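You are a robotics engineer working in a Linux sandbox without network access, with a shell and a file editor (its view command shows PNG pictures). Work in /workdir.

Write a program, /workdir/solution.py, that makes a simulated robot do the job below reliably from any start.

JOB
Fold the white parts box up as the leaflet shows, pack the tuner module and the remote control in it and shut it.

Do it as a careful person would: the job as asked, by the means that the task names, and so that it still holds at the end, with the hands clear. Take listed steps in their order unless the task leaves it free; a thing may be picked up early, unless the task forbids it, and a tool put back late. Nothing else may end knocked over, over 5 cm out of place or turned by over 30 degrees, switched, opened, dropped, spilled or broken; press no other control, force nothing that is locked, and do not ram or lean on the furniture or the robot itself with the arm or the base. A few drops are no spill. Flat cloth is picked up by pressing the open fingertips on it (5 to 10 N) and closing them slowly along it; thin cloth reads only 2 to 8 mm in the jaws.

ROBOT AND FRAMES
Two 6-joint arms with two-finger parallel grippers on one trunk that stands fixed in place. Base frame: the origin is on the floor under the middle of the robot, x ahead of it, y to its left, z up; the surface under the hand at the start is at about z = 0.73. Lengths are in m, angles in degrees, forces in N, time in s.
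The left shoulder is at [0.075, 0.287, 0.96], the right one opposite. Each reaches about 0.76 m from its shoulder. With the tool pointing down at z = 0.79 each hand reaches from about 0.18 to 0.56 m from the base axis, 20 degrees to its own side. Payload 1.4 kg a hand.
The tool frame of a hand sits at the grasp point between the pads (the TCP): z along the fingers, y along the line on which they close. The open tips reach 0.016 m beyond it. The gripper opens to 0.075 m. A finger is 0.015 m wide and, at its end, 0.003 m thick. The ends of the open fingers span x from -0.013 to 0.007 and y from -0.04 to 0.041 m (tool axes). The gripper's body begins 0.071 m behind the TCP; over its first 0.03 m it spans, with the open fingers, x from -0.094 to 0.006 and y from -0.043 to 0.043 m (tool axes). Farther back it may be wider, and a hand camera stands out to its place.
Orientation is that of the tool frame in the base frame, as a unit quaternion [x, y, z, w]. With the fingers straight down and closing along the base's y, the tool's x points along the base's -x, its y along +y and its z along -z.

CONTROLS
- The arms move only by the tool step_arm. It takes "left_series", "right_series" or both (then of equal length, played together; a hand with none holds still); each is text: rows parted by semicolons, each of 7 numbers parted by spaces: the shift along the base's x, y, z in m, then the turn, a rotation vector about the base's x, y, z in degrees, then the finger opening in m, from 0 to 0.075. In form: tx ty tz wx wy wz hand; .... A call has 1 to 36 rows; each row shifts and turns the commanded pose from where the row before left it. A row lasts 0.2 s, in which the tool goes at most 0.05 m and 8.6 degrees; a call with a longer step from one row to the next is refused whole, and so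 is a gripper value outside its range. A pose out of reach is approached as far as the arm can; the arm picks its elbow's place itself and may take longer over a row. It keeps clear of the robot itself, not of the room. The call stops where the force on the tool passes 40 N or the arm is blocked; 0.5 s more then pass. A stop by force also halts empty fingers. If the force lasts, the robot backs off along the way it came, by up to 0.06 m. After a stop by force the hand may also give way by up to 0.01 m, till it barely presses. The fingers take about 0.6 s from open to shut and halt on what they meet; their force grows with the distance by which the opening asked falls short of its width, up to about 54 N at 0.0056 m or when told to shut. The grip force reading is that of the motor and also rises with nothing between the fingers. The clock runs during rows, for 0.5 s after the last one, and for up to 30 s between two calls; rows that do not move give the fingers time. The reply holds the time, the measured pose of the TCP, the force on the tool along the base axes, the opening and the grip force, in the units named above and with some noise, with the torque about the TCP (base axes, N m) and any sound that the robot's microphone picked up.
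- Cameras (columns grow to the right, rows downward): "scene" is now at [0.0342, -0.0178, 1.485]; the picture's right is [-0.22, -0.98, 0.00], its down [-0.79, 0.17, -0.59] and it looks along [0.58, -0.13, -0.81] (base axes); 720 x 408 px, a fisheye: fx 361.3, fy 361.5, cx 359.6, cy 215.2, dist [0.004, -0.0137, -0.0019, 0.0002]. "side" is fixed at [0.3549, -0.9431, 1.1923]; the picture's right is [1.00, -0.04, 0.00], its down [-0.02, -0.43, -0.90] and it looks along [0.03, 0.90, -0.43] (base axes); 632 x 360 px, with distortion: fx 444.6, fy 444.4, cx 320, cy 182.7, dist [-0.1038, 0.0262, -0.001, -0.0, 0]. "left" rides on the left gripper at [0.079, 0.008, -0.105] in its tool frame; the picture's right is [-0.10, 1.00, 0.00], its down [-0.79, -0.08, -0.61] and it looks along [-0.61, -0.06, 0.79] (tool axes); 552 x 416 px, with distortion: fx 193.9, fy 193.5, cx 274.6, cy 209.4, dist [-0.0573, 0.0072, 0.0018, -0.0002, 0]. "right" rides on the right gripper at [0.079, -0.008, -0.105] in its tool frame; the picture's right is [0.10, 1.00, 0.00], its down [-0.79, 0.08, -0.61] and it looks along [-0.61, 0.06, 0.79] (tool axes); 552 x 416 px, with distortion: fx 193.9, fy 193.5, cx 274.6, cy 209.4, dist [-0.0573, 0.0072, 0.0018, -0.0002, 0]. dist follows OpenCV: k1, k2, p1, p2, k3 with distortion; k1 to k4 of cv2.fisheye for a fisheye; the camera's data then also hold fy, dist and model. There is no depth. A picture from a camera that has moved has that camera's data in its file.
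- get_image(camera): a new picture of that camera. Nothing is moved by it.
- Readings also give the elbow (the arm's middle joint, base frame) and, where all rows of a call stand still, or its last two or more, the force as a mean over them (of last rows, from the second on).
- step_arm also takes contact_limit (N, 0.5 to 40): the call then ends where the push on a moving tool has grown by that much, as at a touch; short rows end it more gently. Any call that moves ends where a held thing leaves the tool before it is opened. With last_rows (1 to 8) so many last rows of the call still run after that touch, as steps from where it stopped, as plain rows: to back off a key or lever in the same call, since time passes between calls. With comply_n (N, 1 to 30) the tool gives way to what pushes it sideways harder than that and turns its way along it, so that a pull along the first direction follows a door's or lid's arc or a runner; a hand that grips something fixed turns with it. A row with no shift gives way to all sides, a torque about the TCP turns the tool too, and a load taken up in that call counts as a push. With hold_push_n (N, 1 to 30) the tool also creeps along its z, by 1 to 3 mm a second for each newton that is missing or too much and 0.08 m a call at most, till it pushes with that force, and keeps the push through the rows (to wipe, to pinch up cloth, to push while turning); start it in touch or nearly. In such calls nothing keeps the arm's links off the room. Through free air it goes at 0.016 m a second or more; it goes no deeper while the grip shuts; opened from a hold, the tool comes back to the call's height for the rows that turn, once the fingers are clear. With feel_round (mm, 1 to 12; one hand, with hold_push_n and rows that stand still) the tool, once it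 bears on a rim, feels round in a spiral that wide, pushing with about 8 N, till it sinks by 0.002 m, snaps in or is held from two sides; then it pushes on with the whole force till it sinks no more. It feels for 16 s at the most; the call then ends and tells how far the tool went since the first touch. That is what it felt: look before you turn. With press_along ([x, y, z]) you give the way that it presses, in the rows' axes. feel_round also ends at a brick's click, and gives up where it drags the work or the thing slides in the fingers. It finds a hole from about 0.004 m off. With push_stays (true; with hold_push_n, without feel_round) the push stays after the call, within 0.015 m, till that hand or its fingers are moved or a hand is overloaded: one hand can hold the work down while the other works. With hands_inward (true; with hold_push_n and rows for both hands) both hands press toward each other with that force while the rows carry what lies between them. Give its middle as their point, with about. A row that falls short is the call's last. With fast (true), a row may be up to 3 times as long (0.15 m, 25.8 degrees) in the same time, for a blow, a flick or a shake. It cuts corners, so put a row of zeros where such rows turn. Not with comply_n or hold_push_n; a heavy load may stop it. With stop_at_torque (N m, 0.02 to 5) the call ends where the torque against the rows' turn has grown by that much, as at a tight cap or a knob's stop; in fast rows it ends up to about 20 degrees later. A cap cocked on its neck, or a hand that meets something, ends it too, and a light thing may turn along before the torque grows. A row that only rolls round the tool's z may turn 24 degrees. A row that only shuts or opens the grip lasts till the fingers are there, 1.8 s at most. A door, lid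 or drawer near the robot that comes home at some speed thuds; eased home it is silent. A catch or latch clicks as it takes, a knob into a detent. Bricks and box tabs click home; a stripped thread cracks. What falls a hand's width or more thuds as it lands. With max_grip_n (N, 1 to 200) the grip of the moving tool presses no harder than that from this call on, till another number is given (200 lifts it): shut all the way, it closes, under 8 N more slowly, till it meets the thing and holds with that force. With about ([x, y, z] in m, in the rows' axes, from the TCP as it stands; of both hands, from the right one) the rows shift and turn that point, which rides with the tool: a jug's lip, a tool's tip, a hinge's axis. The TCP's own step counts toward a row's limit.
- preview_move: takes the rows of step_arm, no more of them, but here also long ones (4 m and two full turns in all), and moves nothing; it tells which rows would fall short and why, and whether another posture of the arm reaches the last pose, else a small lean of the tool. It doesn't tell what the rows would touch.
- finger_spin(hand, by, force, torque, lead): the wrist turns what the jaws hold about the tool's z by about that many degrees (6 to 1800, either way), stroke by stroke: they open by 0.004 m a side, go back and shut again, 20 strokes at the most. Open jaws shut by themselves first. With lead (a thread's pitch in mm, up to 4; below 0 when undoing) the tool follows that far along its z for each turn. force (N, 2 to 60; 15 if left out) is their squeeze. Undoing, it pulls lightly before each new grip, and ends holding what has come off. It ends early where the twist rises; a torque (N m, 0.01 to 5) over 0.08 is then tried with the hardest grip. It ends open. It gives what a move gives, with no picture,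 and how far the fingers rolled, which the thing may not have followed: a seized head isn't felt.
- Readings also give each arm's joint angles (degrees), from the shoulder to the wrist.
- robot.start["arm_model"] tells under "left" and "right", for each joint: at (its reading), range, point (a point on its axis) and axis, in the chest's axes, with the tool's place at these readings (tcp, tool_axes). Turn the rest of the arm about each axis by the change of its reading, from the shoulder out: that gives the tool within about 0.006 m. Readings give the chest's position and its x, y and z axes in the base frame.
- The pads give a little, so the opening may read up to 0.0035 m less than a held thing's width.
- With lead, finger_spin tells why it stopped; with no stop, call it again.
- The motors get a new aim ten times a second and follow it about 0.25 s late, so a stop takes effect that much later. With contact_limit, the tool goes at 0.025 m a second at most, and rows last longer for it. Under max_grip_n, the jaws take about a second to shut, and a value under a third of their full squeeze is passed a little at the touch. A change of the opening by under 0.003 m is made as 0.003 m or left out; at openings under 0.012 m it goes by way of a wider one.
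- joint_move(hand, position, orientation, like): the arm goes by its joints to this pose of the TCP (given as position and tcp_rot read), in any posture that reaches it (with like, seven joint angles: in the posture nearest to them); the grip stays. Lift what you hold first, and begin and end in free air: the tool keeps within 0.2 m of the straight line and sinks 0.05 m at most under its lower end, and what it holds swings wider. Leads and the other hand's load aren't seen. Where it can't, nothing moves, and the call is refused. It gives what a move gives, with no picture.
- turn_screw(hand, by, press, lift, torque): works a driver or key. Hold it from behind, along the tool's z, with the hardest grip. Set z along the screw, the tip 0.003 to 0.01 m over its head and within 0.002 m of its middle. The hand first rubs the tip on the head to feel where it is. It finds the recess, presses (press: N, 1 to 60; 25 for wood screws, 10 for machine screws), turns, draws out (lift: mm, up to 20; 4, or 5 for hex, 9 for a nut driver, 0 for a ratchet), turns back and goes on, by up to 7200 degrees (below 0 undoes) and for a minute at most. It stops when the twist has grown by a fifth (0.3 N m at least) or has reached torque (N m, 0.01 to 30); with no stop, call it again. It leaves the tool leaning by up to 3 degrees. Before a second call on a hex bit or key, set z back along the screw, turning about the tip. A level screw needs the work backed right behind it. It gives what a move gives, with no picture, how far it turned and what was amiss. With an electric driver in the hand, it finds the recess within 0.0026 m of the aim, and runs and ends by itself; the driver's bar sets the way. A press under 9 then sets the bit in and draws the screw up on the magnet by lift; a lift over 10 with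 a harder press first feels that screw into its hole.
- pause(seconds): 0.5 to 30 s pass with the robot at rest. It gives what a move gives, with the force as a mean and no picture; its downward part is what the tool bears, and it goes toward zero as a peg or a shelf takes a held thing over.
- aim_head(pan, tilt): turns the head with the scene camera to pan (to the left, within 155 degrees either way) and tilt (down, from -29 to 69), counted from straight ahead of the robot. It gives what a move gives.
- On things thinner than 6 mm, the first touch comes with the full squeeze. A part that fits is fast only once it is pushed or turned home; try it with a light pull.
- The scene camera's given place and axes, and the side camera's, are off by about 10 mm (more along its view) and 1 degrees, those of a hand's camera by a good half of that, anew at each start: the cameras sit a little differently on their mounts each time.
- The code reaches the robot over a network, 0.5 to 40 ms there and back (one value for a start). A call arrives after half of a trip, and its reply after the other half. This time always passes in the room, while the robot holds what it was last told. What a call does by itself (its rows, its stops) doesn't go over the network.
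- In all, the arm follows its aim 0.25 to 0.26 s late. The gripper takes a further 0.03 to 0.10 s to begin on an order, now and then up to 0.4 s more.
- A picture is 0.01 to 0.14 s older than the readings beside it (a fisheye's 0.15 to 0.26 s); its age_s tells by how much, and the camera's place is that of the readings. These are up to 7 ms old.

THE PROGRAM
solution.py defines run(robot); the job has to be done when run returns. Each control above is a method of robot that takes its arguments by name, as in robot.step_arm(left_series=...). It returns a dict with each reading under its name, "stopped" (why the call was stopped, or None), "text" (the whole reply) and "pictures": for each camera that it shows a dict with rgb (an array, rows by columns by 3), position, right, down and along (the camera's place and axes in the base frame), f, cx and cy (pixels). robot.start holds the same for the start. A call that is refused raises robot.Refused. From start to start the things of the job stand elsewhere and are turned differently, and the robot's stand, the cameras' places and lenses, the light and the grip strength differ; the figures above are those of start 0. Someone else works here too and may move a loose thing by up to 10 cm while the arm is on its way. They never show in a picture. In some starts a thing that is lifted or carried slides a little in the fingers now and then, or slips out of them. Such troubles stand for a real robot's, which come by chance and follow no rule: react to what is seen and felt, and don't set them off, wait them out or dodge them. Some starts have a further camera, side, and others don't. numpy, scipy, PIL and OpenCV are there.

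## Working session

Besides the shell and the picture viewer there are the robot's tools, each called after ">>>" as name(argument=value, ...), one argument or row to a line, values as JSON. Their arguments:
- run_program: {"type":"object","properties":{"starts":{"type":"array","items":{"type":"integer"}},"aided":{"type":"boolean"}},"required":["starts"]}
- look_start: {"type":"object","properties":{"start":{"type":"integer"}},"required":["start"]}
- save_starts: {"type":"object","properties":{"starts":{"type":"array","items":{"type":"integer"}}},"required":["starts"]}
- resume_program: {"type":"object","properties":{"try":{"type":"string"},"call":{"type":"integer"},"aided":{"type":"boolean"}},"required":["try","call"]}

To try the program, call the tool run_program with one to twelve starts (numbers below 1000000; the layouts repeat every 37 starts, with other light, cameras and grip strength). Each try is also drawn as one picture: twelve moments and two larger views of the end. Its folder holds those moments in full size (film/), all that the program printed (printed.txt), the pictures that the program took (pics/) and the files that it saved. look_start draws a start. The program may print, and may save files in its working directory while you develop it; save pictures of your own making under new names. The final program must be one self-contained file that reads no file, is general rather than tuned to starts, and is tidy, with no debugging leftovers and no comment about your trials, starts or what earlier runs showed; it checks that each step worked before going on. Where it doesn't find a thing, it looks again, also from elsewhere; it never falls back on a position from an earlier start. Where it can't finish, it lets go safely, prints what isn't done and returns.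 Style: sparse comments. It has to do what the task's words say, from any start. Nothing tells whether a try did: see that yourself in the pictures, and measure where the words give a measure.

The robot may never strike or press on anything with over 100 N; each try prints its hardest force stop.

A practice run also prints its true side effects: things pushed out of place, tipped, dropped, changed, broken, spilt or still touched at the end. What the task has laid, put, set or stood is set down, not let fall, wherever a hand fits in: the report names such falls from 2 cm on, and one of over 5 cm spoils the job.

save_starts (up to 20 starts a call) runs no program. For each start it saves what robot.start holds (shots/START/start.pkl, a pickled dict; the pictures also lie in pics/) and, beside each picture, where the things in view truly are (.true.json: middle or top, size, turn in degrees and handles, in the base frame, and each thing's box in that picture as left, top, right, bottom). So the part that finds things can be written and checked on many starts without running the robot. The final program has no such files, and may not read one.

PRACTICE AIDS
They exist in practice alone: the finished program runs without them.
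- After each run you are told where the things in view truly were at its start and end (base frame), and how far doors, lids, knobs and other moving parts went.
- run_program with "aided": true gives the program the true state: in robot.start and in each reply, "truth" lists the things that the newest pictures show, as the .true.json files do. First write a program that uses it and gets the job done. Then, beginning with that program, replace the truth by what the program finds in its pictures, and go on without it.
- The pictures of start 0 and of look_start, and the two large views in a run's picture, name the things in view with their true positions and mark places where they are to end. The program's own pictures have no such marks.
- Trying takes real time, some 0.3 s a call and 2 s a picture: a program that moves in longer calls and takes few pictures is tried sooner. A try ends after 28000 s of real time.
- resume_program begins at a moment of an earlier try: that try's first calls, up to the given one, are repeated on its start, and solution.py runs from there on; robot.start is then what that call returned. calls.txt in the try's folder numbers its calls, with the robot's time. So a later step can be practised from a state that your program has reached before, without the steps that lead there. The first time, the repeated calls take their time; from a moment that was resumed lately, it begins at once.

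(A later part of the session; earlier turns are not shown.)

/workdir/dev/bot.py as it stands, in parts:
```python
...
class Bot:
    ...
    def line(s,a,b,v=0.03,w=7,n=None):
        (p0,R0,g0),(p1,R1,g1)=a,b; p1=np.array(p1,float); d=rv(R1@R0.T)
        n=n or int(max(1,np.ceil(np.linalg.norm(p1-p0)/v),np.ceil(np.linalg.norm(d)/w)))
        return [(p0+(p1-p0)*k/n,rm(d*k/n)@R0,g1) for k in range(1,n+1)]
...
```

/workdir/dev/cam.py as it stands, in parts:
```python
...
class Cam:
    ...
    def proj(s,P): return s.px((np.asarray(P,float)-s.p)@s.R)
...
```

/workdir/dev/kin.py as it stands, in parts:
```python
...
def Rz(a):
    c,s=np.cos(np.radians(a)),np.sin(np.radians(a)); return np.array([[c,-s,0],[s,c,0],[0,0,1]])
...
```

>>> run_program(
  starts=[3],
  aided=true,
)

```text
start 3: the program ran to its end; ended at 28 s after 42 calls; force stops 0; side effects: none; picture: runs/004_start3/film.png
truly, at the start (base frame, m): white parts box middle [0.401, 0.124, 0.731], turned 177.0 degrees; tuner module middle [0.42, 0.398, 0.738], turned 146.0 degrees; white parts box inside top [0.401, 0.122, 0.733], turned 177.0 degrees; remote control middle [0.313, -0.347, 0.738], turned 104.0 degrees; spacer ring middle [0.388, -0.485, 0.745], turned -90.0 degrees; green magnet ring middle [0.288, -0.486, 0.745], turned -78.0 degrees; red magnet ring middle [0.383, -0.55, 0.745], turned -105.0 degrees; blue magnet ring middle [0.288, -0.552, 0.745], turned -78.0 degrees; ring board middle [0.338, -0.585, 0.737], turned -90.0 degrees; green magnet ring middle [0.383, -0.618, 0.745], turned -105.0 degrees; magnet carrier middle [0.528, -0.5, 0.751], turned -90.0 degrees; spacer ring middle [0.293, -0.619, 0.745], turned -90.0 degrees; yoke clamp middle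 [0.528, -0.58, 0.734], turned -90.0 degrees; blue magnet ring middle [0.383, -0.684, 0.745], turned -105.0 degrees; red magnet ring middle [0.288, -0.686, 0.745], turned -78.0 degrees; deflection yoke middle [0.523, -0.67, 0.753], turned -55.0 degrees
truly, at the end (base frame, m): white parts box middle [0.401, 0.124, 0.731], turned 177.0 degrees; tuner module middle [0.42, 0.398, 0.738], turned 146.0 degrees; white parts box inside top [0.401, 0.122, 0.733], turned 177.0 degrees; remote control middle [0.313, -0.347, 0.738], turned 104.0 degrees; white parts box lid flap middle [0.386, -0.163, 0.731], turned to -0.0 degrees (shut 90.0, open 0.0); white parts box back wall middle [0.396, 0.023, 0.731], turned to -0.0 degrees (shut 90.0, open 0.0); white parts box right back ear middle [0.271, 0.033, 0.731], turned to 0.0 degrees (shut 90.0, open 0.0); white parts box lid middle [0.391, -0.072, 0.731], turned to -0.0 degrees (shut 90.0, open 0.0); white parts box right side middle [0.276, 0.131, 0.731], turned to -0.0 degrees (shut 90.0, open 0.0); white parts box right lid wing middle [0.277, -0.069, 0.731], turned to 0.0 degrees (shut 90.0, open 0.0); white parts box left lid wing middle [0.504, -0.081, 0.731], turned to 0.0 degrees (shut 90.0, open 0.0); white parts box left back ear middle [0.522, 0.02, 0.731], turned to 0.0 degrees (shut 90.0, open 0.0); white parts box left side middle [0.527, 0.117, 0.731], turned to 0.0 degrees (shut 90.0, open 0.0); white parts box front wall middle [0.407, 0.225, 0.731], turned to -0.0 degrees (shut 90.0, open 0.0); white parts box right front ear middle [0.281, 0.228, 0.731], turned to -0.0 degrees (shut 90.0, open 0.0); white parts box wall top middle [0.409, 0.257, 0.731], turned to -0.0 degrees (shut 90.0, open 0.0)
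truly, parts that move: white parts box lid flap turns from 90 (shut) to 0 (open) degrees: -0 at the start, -0 to -0 on the way, -0 at the end; white parts box left front ear turns from 90 (shut) to 0 (open) degrees: -0 at the start, -0 to -0 on the way, -0 at the end; white parts box left side turns from 90 (shut) to 0 (open) degrees: 0 at the start, 0 to 0 on the way, 0 at the end; white parts box front wall turns from 90 (shut) to 0 (open) degrees: -0 at the start, -0 to -0 on the way, -0 at the end; white parts box wall top turns from 90 (shut) to 0 (open) degrees: -0 at the start, -0 to -0 on the way, -0 at the end; white parts box inner wall turns from 90 (shut) to 0 (open) degrees: -0 at the start, -0 to -0 on the way, -0 at the end; white parts box left back ear turns from 90 (shut) to 0 (open) degrees: 0 at the start, 0 to 0 on the way, 0 at the end; white parts box left lid wing turns from 90 (shut) to 0 (open) degrees: 0 at the start, 0 to 0 on the way, 0 at the end
 0.] F [-2.9, 1.7, 1.4] g 0.075 0.1
!! unreachable left -99 None
   >> ["left hand out of reach, approached as far as the arm can: row 2 (row 2: the arm can't take that pose from this posture; short by 0.02 m and 1.0 degrees)"]
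 left t 8.8 p [0.6046 0.0934 0.9329] err mm [0. 0. 0.] deg [0. 0. 0.] F [-1.3, 0.7, -1.6] g 0.075 0.1
!! unreachable left -99 None
   >> ["left hand out of reach, approached as far as the arm can: row 1 (row 1: the arm can't take that pose from this posture; short by 0.02 m and 0.0 degrees)"]
 left t 9.6 p [0.607  0.0848 0.9362] err mm [0. 0. 0.] deg [0. 0. 0.] F [3.7, -0.2, -1.2] g 0.075 0.0
 left t 10.6 p [0.624  0.1165 0.9158] err mm [ 4.  -3.5 25.8] deg [-0.7 -3.2  0.5] F [4.5, -2.3, 1.9] g 0.075 0.0
 left t 12.9 p [0.4456 0.2605 0.8597] err mm [-4.4  0.5  9.7] deg [ 0.7 -0.7  0.1] F [-4.2, -0.2, -1.6] g 0.075 0.0
!! unreachable left -99 None
   >> ['left hand out of reach, approached as far as the arm can: row 3 (row 3: joint 4 at its end (1 is at the shoulder); short by 0.01 m and 0.0 degrees)']
 left t 14.1 p [0.4494 0.1897 0.8634] err mm [0. 0. 0.] deg [0. 0. 0.] F [-8.5, 2.1, -0.7] g 0.075 0.1
!! unreachable left -99 None
   >> ['left hand out of reach, approached as far as the arm can: row 1 (row 1: joint 4 at its end (1 is at the shoulder); short by 0.01 m and 0.0 degrees)']
 left t 14.9 p [0.4477 0.1734 0.8628] err mm [0. 0. 0.] deg [0. 0. 0.] F [-7.8, 1.9, -0.6] g 0.075 0.2
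 left t 16.6 p [0.3558 0.0465 0.8374] err mm [ -4.2  -3.5 -12.6] deg [ 0.1  1.8 -0.2] F [5.4, -3.3, -1.5] g 0.075 0.0
 left t 17.4 p [0.3557 0.0464 0.8373] err mm [ -4.3  -3.6 -12.7] deg [ 0.1  1.8 -0.2] F [1.1, -0.5, -1.4] g 0.075 0.0
 left t 18.4 p [0.3563 0.0464 0.8378] err mm [ -3.7  -3.6 -12.2] deg [0.2 1.7 0.1] F [0.8, -0.8, -2.0] g 0.04 0.0
 left t 19.4 p [0.3566 0.0465 0.838 ] err mm [ -3.4  -3.5 -12. ] deg [0.1 1.7 0.2] F [1.3, -0.7, -1.3] g 0.01 0.1
 left t 20.3 p [0.3567 0.0466 0.838 ] err mm [ -3.3  -3.4 -12. ] deg [0.3 1.5 0.1] F [1.1, -0.2, -1.7] g 0.0 42.5
 right t 22.9 p [ 0.3573 -0.1503  0.8511] err mm [-2.7 -0.3  1.1] deg [0.5 0.5 0.3] F [-6.5, -2.9, 0.4] g 0.075 0.0
 right t 26.2 p [ 0.3598 -0.1507  0.8477] err mm [-0.2 -0.7 -2.3] deg [-0.3  0.8 -0.5] F [0.2, -1.6, -0.9] g 0.075 0.0
   >> ['left hand out of reach, approached as far as the arm can: row 5 (row 5: the arm would meet the other arm; short by 0.001 m and 7.0 degrees)']
 left t 27.8 p [0.3612 0.0489 0.8471] err mm [0. 0. 0.] deg [0. 0. 0.] F [-3.6, 3.7, -0.1] g 0.075 0.1
```

```bash
cd /workdir; cat > tools/sheet.py <<'E'
import sys,cv2,numpy as np,glob,os
# usage: sheet.py cols scale files...
cols=int(sys.argv[1]); sc=float(sys.argv[2]); ims=[]
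for f in sys.argv[3:]:
    im=cv2.imread(f); im=cv2.resize(im,None,fx=sc,fy=sc,interpolation=cv2.INTER_CUBIC if sc>1 else cv2.INTER_AREA)
    cv2.putText(im,os.path.basename(f)[:-4],(5,18),0,0.55,(0,0,255),2); ims.append(im)
h=max(i.shape[0] for i in ims); w=max(i.shape[1] for i in ims)
ims=[np.pad(i,((0,h-i.shape[0]),(0,w-i.shape[1]),(0,0))) for i in ims]
while len(ims)%cols: ims.append(ims[0]*0)
cv2.imwrite('/workdir/view/m.png',np.vstack([np.hstack(ims[i:i+cols]) for i in range(0,len(ims),cols)]))
E
head -12 runs/004_start3/printed.txt | cut -c1-200; ls runs/004_start3/pics/*.png; python3 tools/sheet.py 3 1 $(ls runs/004_start3/pics/*_left.png | sed -n 2,10p)
```

```text
 right t 1.2 p [ 0.2993 -0.4209  0.9498] err mm [-0.7 -0.9 -0.2] deg [-0.2  0.6  0.1] F [6.1, -3.0, 1.3] g 0.075 0.0
 left t 4.8 p [0.5464 0.2011 0.9694] err mm [-3.6  1.1 -0.6] deg [-0.   0.4 -0.4] F [-2.7, 1.4, -1.7] g 0.075 0.1
!! unreachable left -99 None
   >> ["left hand out of reach, approached as far as the arm can: row 4 (row 4: the arm can't take that pose from this posture; short by 0.019 m and 0.0 degrees)"]
 left t 6.1 p [0.6199 0.1487 0.9667] err mm [0. 0. 0.] deg [0. 0. 0.] F [0.9, 0.5, 0.3] g 0.075 0.2
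!! unreachable left -99 None
   >> ["left hand out of reach, approached as far as the arm can: row 1 (row 1: the arm can't take that pose from this posture; short by 0.023 m and 0.0 degrees)"]
 left t 6.9 p [0.6165 0.1462 0.9415] err mm [0. 0. 0.] deg [0. 0. 0.] F [6.5, -0.7, -2.6] g 0.075 0.0
!! unreachable left -99 None
   >> ["left hand out of reach, approached as far as the arm can: row 1 (row 1: the arm can't take that pose from this posture; short by 0.01 m and 0.0 degrees)"]
 left t 7.7 p [0.6196 0.1261 0.9821] err mm [0. 0. 0.] deg [0. 0. 0.] F [-2.9, 1.7, 1.4] g 0.075 0.1
!! unreachable left -99 None
runs/004_start3/pics/000_left.png
runs/004_start3/pics/000_right.png
runs/004_start3/pics/000_scene.png
runs/004_start3/pics/000_side.png
runs/004_start3/pics/003_left.png
runs/004_start3/pics/006_left.png
runs/004_start3/pics/008_left.png
runs/004_start3/pics/010_left.png
runs/004_start3/pics/012_left.png
runs/004_start3/pics/014_left.png
runs/004_start3/pics/016_left.png
runs/004_start3/pics/019_left.png
runs/004_start3/pics/021_left.png
runs/004_start3/pics/023_left.png
runs/004_start3/pics/026_left.png
runs/004_start3/pics/029_left.png
runs/004_start3/pics/031_left.png
runs/004_start3/pics/033_left.png
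runs/004_start3/pics/035_side.png
runs/004_start3/pics/036_right.png
runs/004_start3/pics/037_left.png
runs/004_start3/pics/040_side.png
runs/004_start3/pics/041_right.png
runs/004_start3/pics/042_left.png
runs/004_start3/pics/044_side.png
runs/004_start3/pics/045_right.png
runs/004_start3/pics/046_left.png
```

View /workdir/view/m.png

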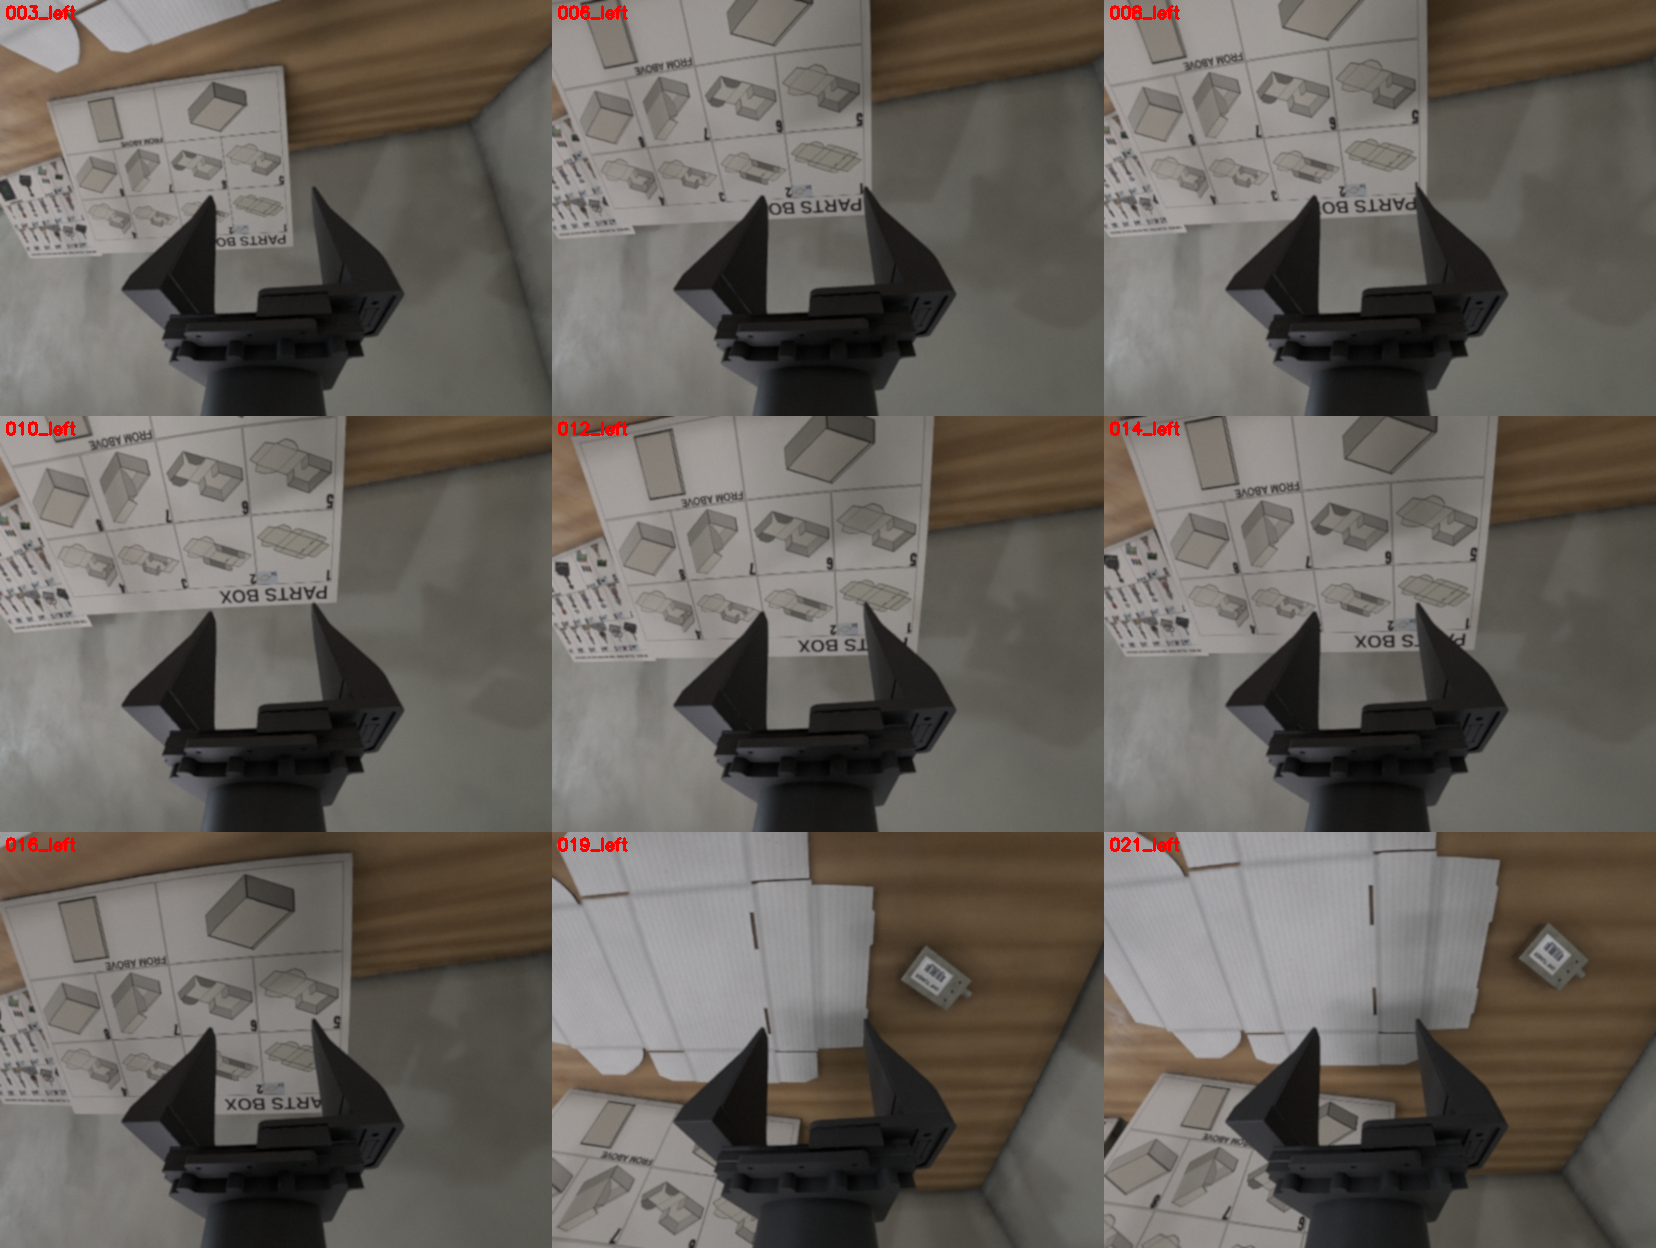

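```bash
cd /workdir; python3 - <<'E'
import sys; sys.path.insert(0,'/workdir/dev')
from bot import *
import cv2
outs=[]
for n in ('04_left','05_left'):
    d=pickle.load(open(f'runs/004_start3/p_{n}.pkl','rb')); c=Cam(d['pic'])
    o=np.array([0.6464,0.2051,0.73]); e=np.array([0.5563,-0.2136,0.73])-o; e/=np.linalg.norm(e); u=np.array([0.147*0.977,-0.147*0.21,0.265]); u=u-e*(u@e); u/=np.linalg.norm(u)
    a,bb=np.meshgrid(np.arange(-0.03,0.47,0.0003),np.arange(0.31,0.06,-0.0003))
    uv=c.proj(o+a[...,None]*e+bb[...,None]*u).astype(np.float32)
    im=cv2.remap(c.rgb[:,:,::-1],uv[...,0],uv[...,1],cv2.INTER_CUBIC)
    im=np.clip((im.astype(float)-40)*1.9,0,255).astype(np.uint8); outs.append(im)
cv2.imwrite('view/a.png',np.vstack(outs))
E
cd runs/004_start3/pics; python3 ../../../tools/sheet.py 3 1 026_left.png 029_left.png 033_left.png 035_side.png 036_right.png 037_left.png 040_side.png 041_right.png 042_left.png 044_side.png 045_right.png 046_left.png
```

```text
(no output)
```

View /workdir/view/a.png

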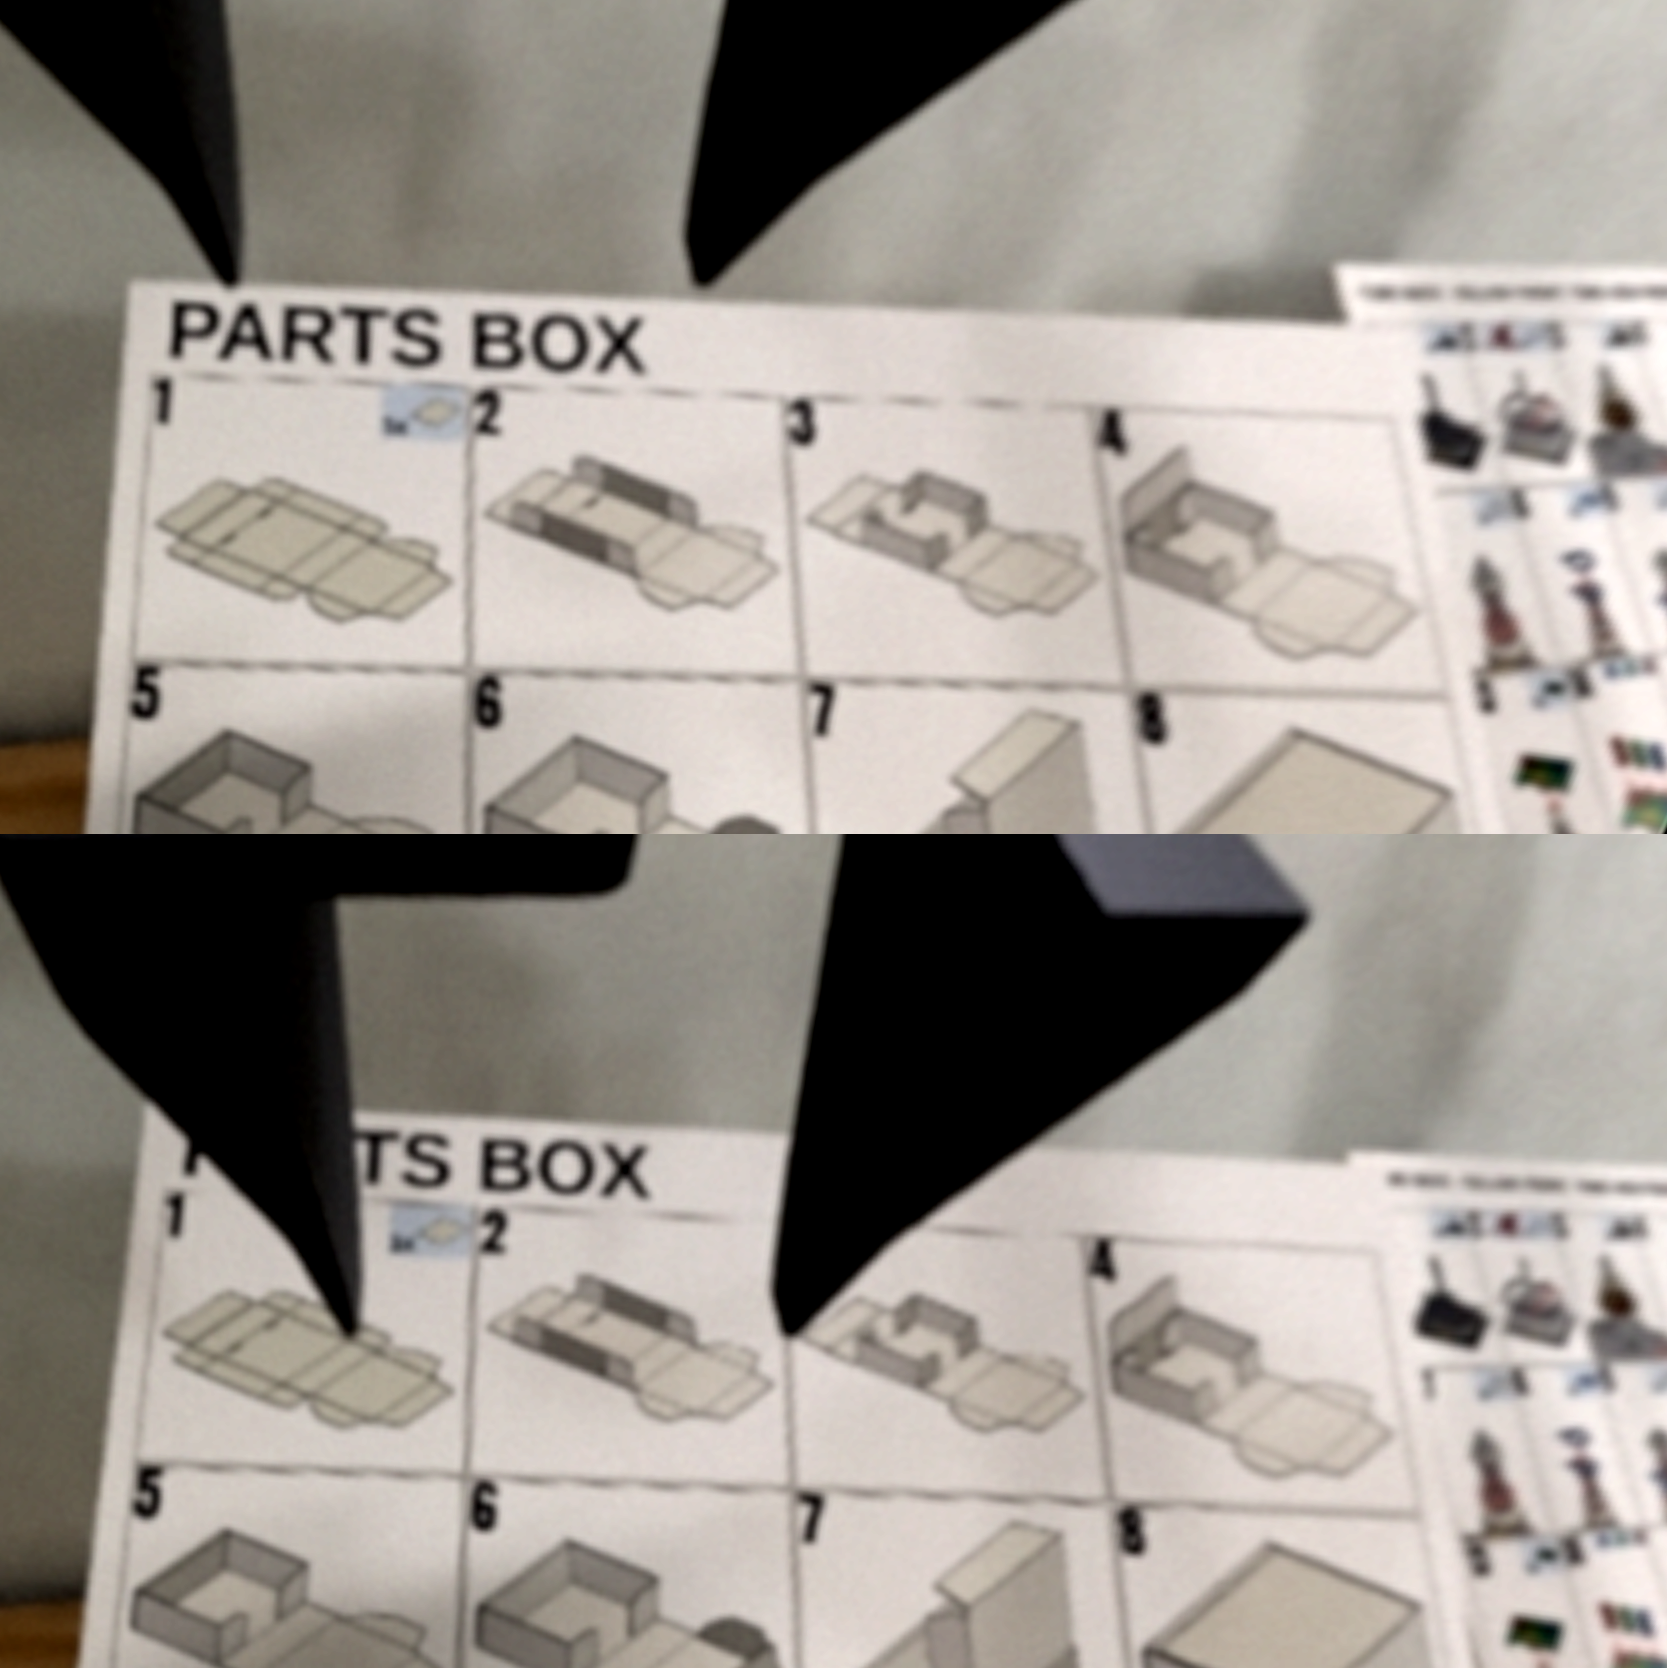

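View /workdir/view/m.png

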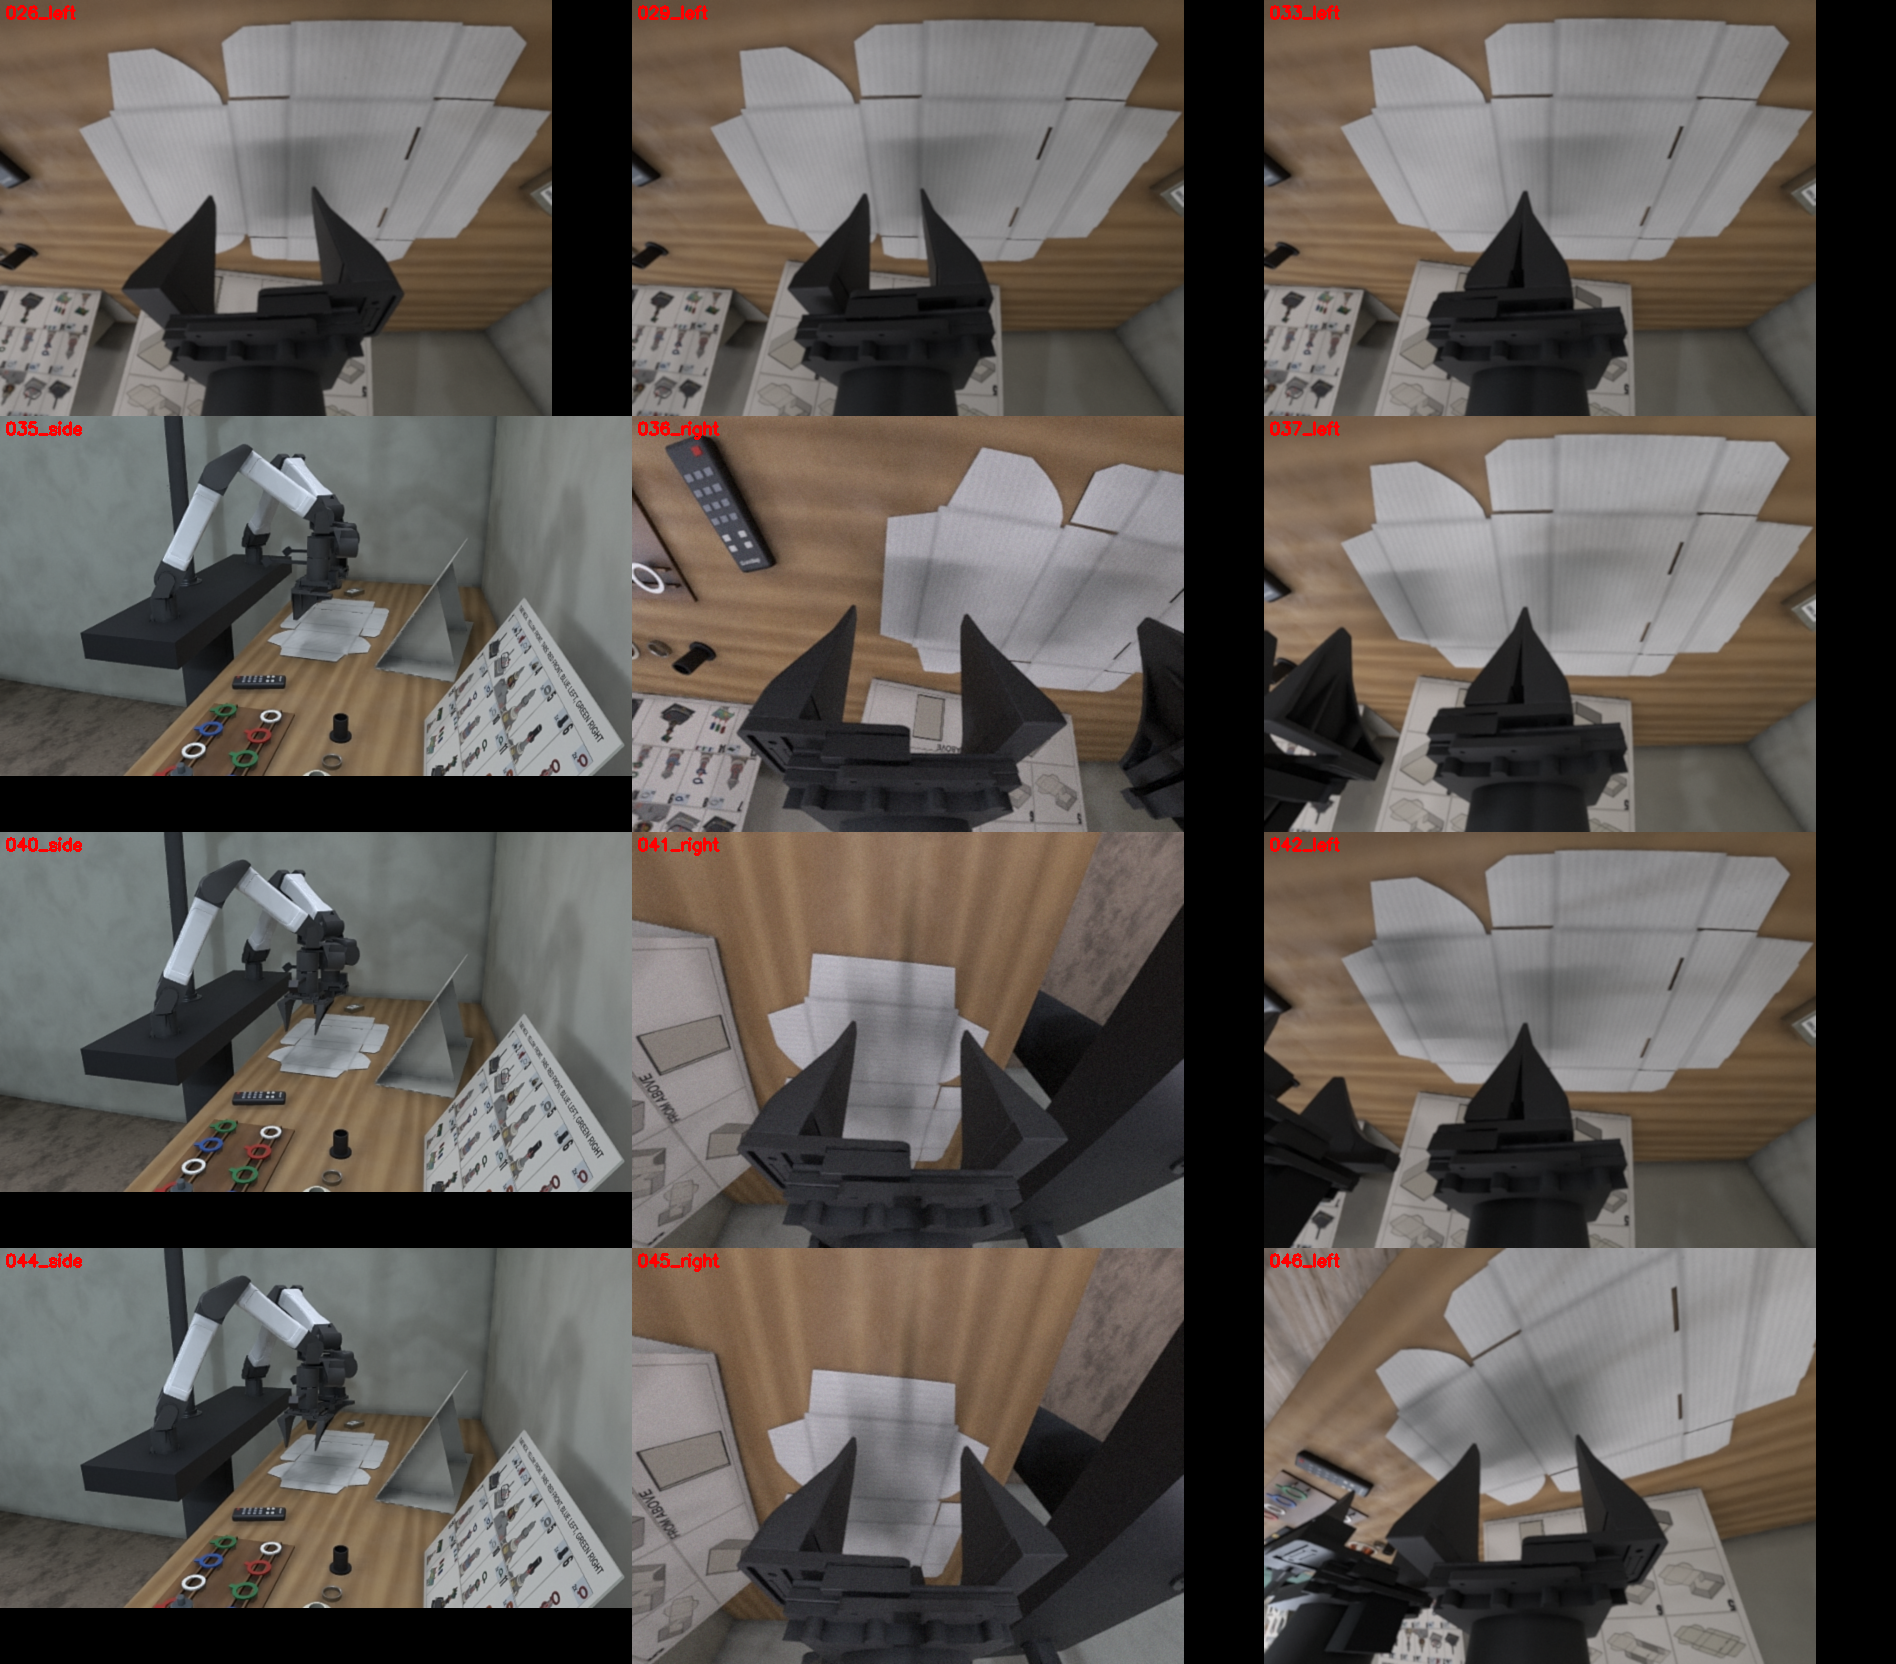

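```bash
cd /workdir; python3 - <<'E'
import sys; sys.path.insert(0,'/workdir/dev')
from bot import *
import glob,collections
A=collections.defaultdict(list)
for s in range(37):
    th={}
    for f in glob.glob(f'shots/{s}/pics/*.true.json'):
        for t in json.load(open(f))['things']: th[t['name']]=t
    b=th['white parts box']; c=np.array(b['centre']); R=Rz(b['yaw'])
    for n,t in th.items():
        if 'pivot' in t:
            A[n].append(np.r_[(t['pivot']-c)@R,(t['centre']-c)@R,np.array(t['axis'])@R,((np.array(t['handles'][0])-c)@R if 'handles' in t else [0,0,0])])
    A['inside'].append(np.r_[(th['white parts box inside']['top']-c)@R])
for n,a in sorted(A.items()): print(n[16:].ljust(18),len(a),(np.mean(a,0)*1000).round(1))
for s in range(8):
    d=pickle.load(open(f'shots/{s}/start.pkl','rb'))
    for h in H:
        p=d['pictures'][h]; R=Rot.from_quat(d[h+'_tcp_rot']).as_matrix()
        print(s,h,p['rgb'].shape,p['f'],p['cx'],p['cy'],p['dist'],((p['position']-np.array(d[h+'_position']))@R).round(4),(p['along']@R).round(3))
    p=d['pictures']['scene']; print(s,p['rgb'].shape,p['f'],p['position'],p['dist'])
E
```

```text
                   37 [-0.1  1.8  2. ]
back wall          24 [   0.1   71.6    0.     0.1  100.8    0.  1000.7   -0.8    0.     0.     0.     0. ]
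front wall         28 [   -0.1   -71.5     0.     -0.   -100.8     0.  -1000.6     1.3     0.      0.      0.      0. ]
inner wall         25 [   -0.1  -136.4     0.     -0.2  -165.      0.  -1000.3     2.      0.     -0.5  -185.7     0. ]
left back ear      19 [-126.2   68.4    0.  -125.4   97.8    0.  1000.7   -1.3    0.  -113.9  120.3    0. ]
left front ear     17 [ -126.4   -68.2     0.   -125.7   -97.6     0.  -1000.4    -0.1     0.   -114.1  -120.2     0. ]
left lid wing      18 [ -91.8  196.5    0.  -113.6  199.5    0.     0.9 1000.9    0.  -133.8  214.     0. ]
left side          18 [ -96.5   -0.     0.  -125.7    0.     0.    -0.2 1000.6    0.     0.     0.     0. ]
lid                22 [   0.2  129.7    0.     0.2  196.3    0.  1000.6   -1.     0.     0.     0.     0. ]
lid flap           19 [   0.5  262.6    0.     0.6  287.1    0.  1001.1   -1.6    0.     0.5  304.5    0. ]
right back ear     24 [ 126.3   68.2    0.   125.5   97.5    0.  1000.7   -1.     0.   121.3  120.2    0. ]
right front ear    27 [  126.1   -68.2     0.    125.2   -97.7     0.  -1000.7     1.5     0.    121.1  -120.3     0. ]
right lid wing     20 [   92.4   196.2     0.    114.1   199.3     0.     -1.5 -1000.8     0.    134.4   213.8     0. ]
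right side         23 [   96.5    -0.1     0.    125.7    -0.1     0.     -0.6 -1000.4     0.      0.      0.      0. ]
wall top           28 [   -0.1  -129.5     0.     -0.1  -133.1     0.  -1000.4     1.4     0.      0.      0.      0. ]
0 left (416, 552, 3) 193.9 274.6 209.4 [-0.0573  0.0072  0.0018 -0.0002  0.    ] [ 0.0797  0.008  -0.1044] [-0.61 -0.06  0.79]
0 right (416, 552, 3) 193.9 274.6 209.4 [-0.0573  0.0072  0.0018 -0.0002  0.    ] [ 0.0804 -0.0075 -0.1051] [-0.61  0.06  0.79]
0 (408, 720, 3) 361.3 [ 0.0342 -0.0178  1.485 ] [ 0.004  -0.0137 -0.0019  0.0002]
1 left (416, 552, 3) 193.9 274.6 209.4 [-0.0573  0.0072  0.0018 -0.0002  0.    ] [ 0.0789  0.0075 -0.1045] [-0.61  -0.059  0.79 ]
1 right (416, 552, 3) 193.9 274.6 209.4 [-0.0573  0.0072  0.0018 -0.0002  0.    ] [ 0.0787 -0.008  -0.1055] [-0.609  0.058  0.791]
1 (408, 720, 3) 361.3 [0.0133 0.0156 1.4661] [ 0.004  -0.0137 -0.0019  0.0002]
2 left (416, 552, 3) 193.9 274.6 209.4 [-0.0573  0.0072  0.0018 -0.0002  0.    ] [ 0.0797  0.0076 -0.1043] [-0.61 -0.06  0.79]
2 right (416, 552, 3) 193.9 274.6 209.4 [-0.0573  0.0072  0.0018 -0.0002  0.    ] [ 0.08   -0.0075 -0.1053] [-0.61   0.058  0.79 ]
2 (408, 720, 3) 361.3 [0.0074 0.0303 1.4661] [ 0.004  -0.0137 -0.0019  0.0002]
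3 left (416, 552, 3) 193.9 274.6 209.4 [-0.0573  0.0072  0.0018 -0.0002  0.    ] [ 0.0793  0.0077 -0.1044] [-0.609 -0.061  0.791]
3 right (416, 552, 3) 193.9 274.6 209.4 [-0.0573  0.0072  0.0018 -0.0002  0.    ] [ 0.0791 -0.0082 -0.1053] [-0.609  0.061  0.791]
3 (408, 720, 3) 361.3 [0.0378 0.0093 1.4876] [ 0.004  -0.0137 -0.0019  0.0002]
4 left (416, 552, 3) 193.9 274.6 209.4 [-0.0573  0.0072  0.0018 -0.0002  0.    ] [ 0.0795  0.0083 -0.1042] [-0.609 -0.061  0.791]
4 right (416, 552, 3) 193.9 274.6 209.4 [-0.0573  0.0072  0.0018 -0.0002  0.    ] [ 0.0793 -0.0074 -0.1052] [-0.608  0.061  0.792]
4 (408, 720, 3) 361.3 [ 0.0369 -0.0084  1.4863] [ 0.004  -0.0137 -0.0019  0.0002]
5 left (416, 552, 3) 193.9 274.6 209.4 [-0.0573  0.0072  0.0018 -0.0002  0.    ] [ 0.0789  0.0074 -0.1044] [-0.61  -0.058  0.79 ]
5 right (416, 552, 3) 193.9 274.6 209.4 [-0.0573  0.0072  0.0018 -0.0002  0.    ] [ 0.0794 -0.008  -0.1051] [-0.612  0.059  0.789]
5 (408, 720, 3) 361.3 [ 0.0228 -0.0155  1.4732] [ 0.004  -0.0137 -0.0019  0.0002]
6 left (416, 552, 3) 193.9 274.6 209.4 [-0.0573  0.0072  0.0018 -0.0002  0.    ] [ 0.0792  0.0077 -0.1044] [-0.609 -0.057  0.791]
6 right (416, 552, 3) 193.9 274.6 209.4 [-0.0573  0.0072  0.0018 -0.0002  0.    ] [ 0.0794 -0.0073 -0.1057] [-0.609  0.061  0.791]
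6 (408, 720, 3) 361.3 [0.0147 0.0293 1.4705] [ 0.004  -0.0137 -0.0019  0.0002]
7 left (416, 552, 3) 193.9 274.6 209.4 [-0.0573  0.0072  0.0018 -0.0002  0.    ] [ 0.0795  0.0074 -0.1043] [-0.61 -0.06  0.79]
7 right (416, 552, 3) 193.9 274.6 209.4 [-0.0573  0.0072  0.0018 -0.0002  0.    ] [ 0.08   -0.0084 -0.1056] [-0.61   0.059  0.79 ]
7 (408, 720, 3) 361.3 [ 0.0242 -0.0385  1.4824] [ 0.004  -0.0137 -0.0019  0.0002]
```

```bash
cd /workdir; cat > tools/rect.py <<'E'
import sys; sys.path.insert(0,'/workdir/dev')
from bot import *
import cv2
def rect(c,cen,yaw,res=0.0004,z=0.733,xr=(-0.18,0.18),yr=(-0.22,0.34)):
    Y,X=np.meshgrid(np.arange(*yr,res),np.arange(*xr,res))
    P=np.stack([X,Y,0*X],-1)@Rz(yaw).T+[cen[0],cen[1],z]
    uv=c.proj(P).astype(np.float32)
    return cv2.remap(np.ascontiguousarray(c.rgb[:,:,::-1]),uv[...,0],uv[...,1],cv2.INTER_CUBIC)
def grid(im,res=0.0004,xr=(-0.18,0.18),yr=(-0.22,0.34)):
    for y in (-0.1364,-0.1295,-0.0715,0.0715,0.1297,0.2626):
        u=int(round((y-yr[0])/res)); cv2.line(im,(u,0),(u,2000),(0,0,255),1)
    for x in (-0.0965,0.0965):
        v=int(round((x-xr[0])/res)); cv2.line(im,(0,v),(3000,v),(0,0,255),1)
    return im
if __name__=='__main__':
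    outs=[]
    for n in ('14_left','08_left'):
        d=pickle.load(open(f'runs/004_start3/p_{n}.pkl','rb')); c=Cam(d['pic'])
        outs.append(grid(rect(c,[0.401,0.124],177)))
    cv2.imwrite('view/a.png',np.vstack(outs))
E
python3 tools/rect.py
```

```text
(no output)
```

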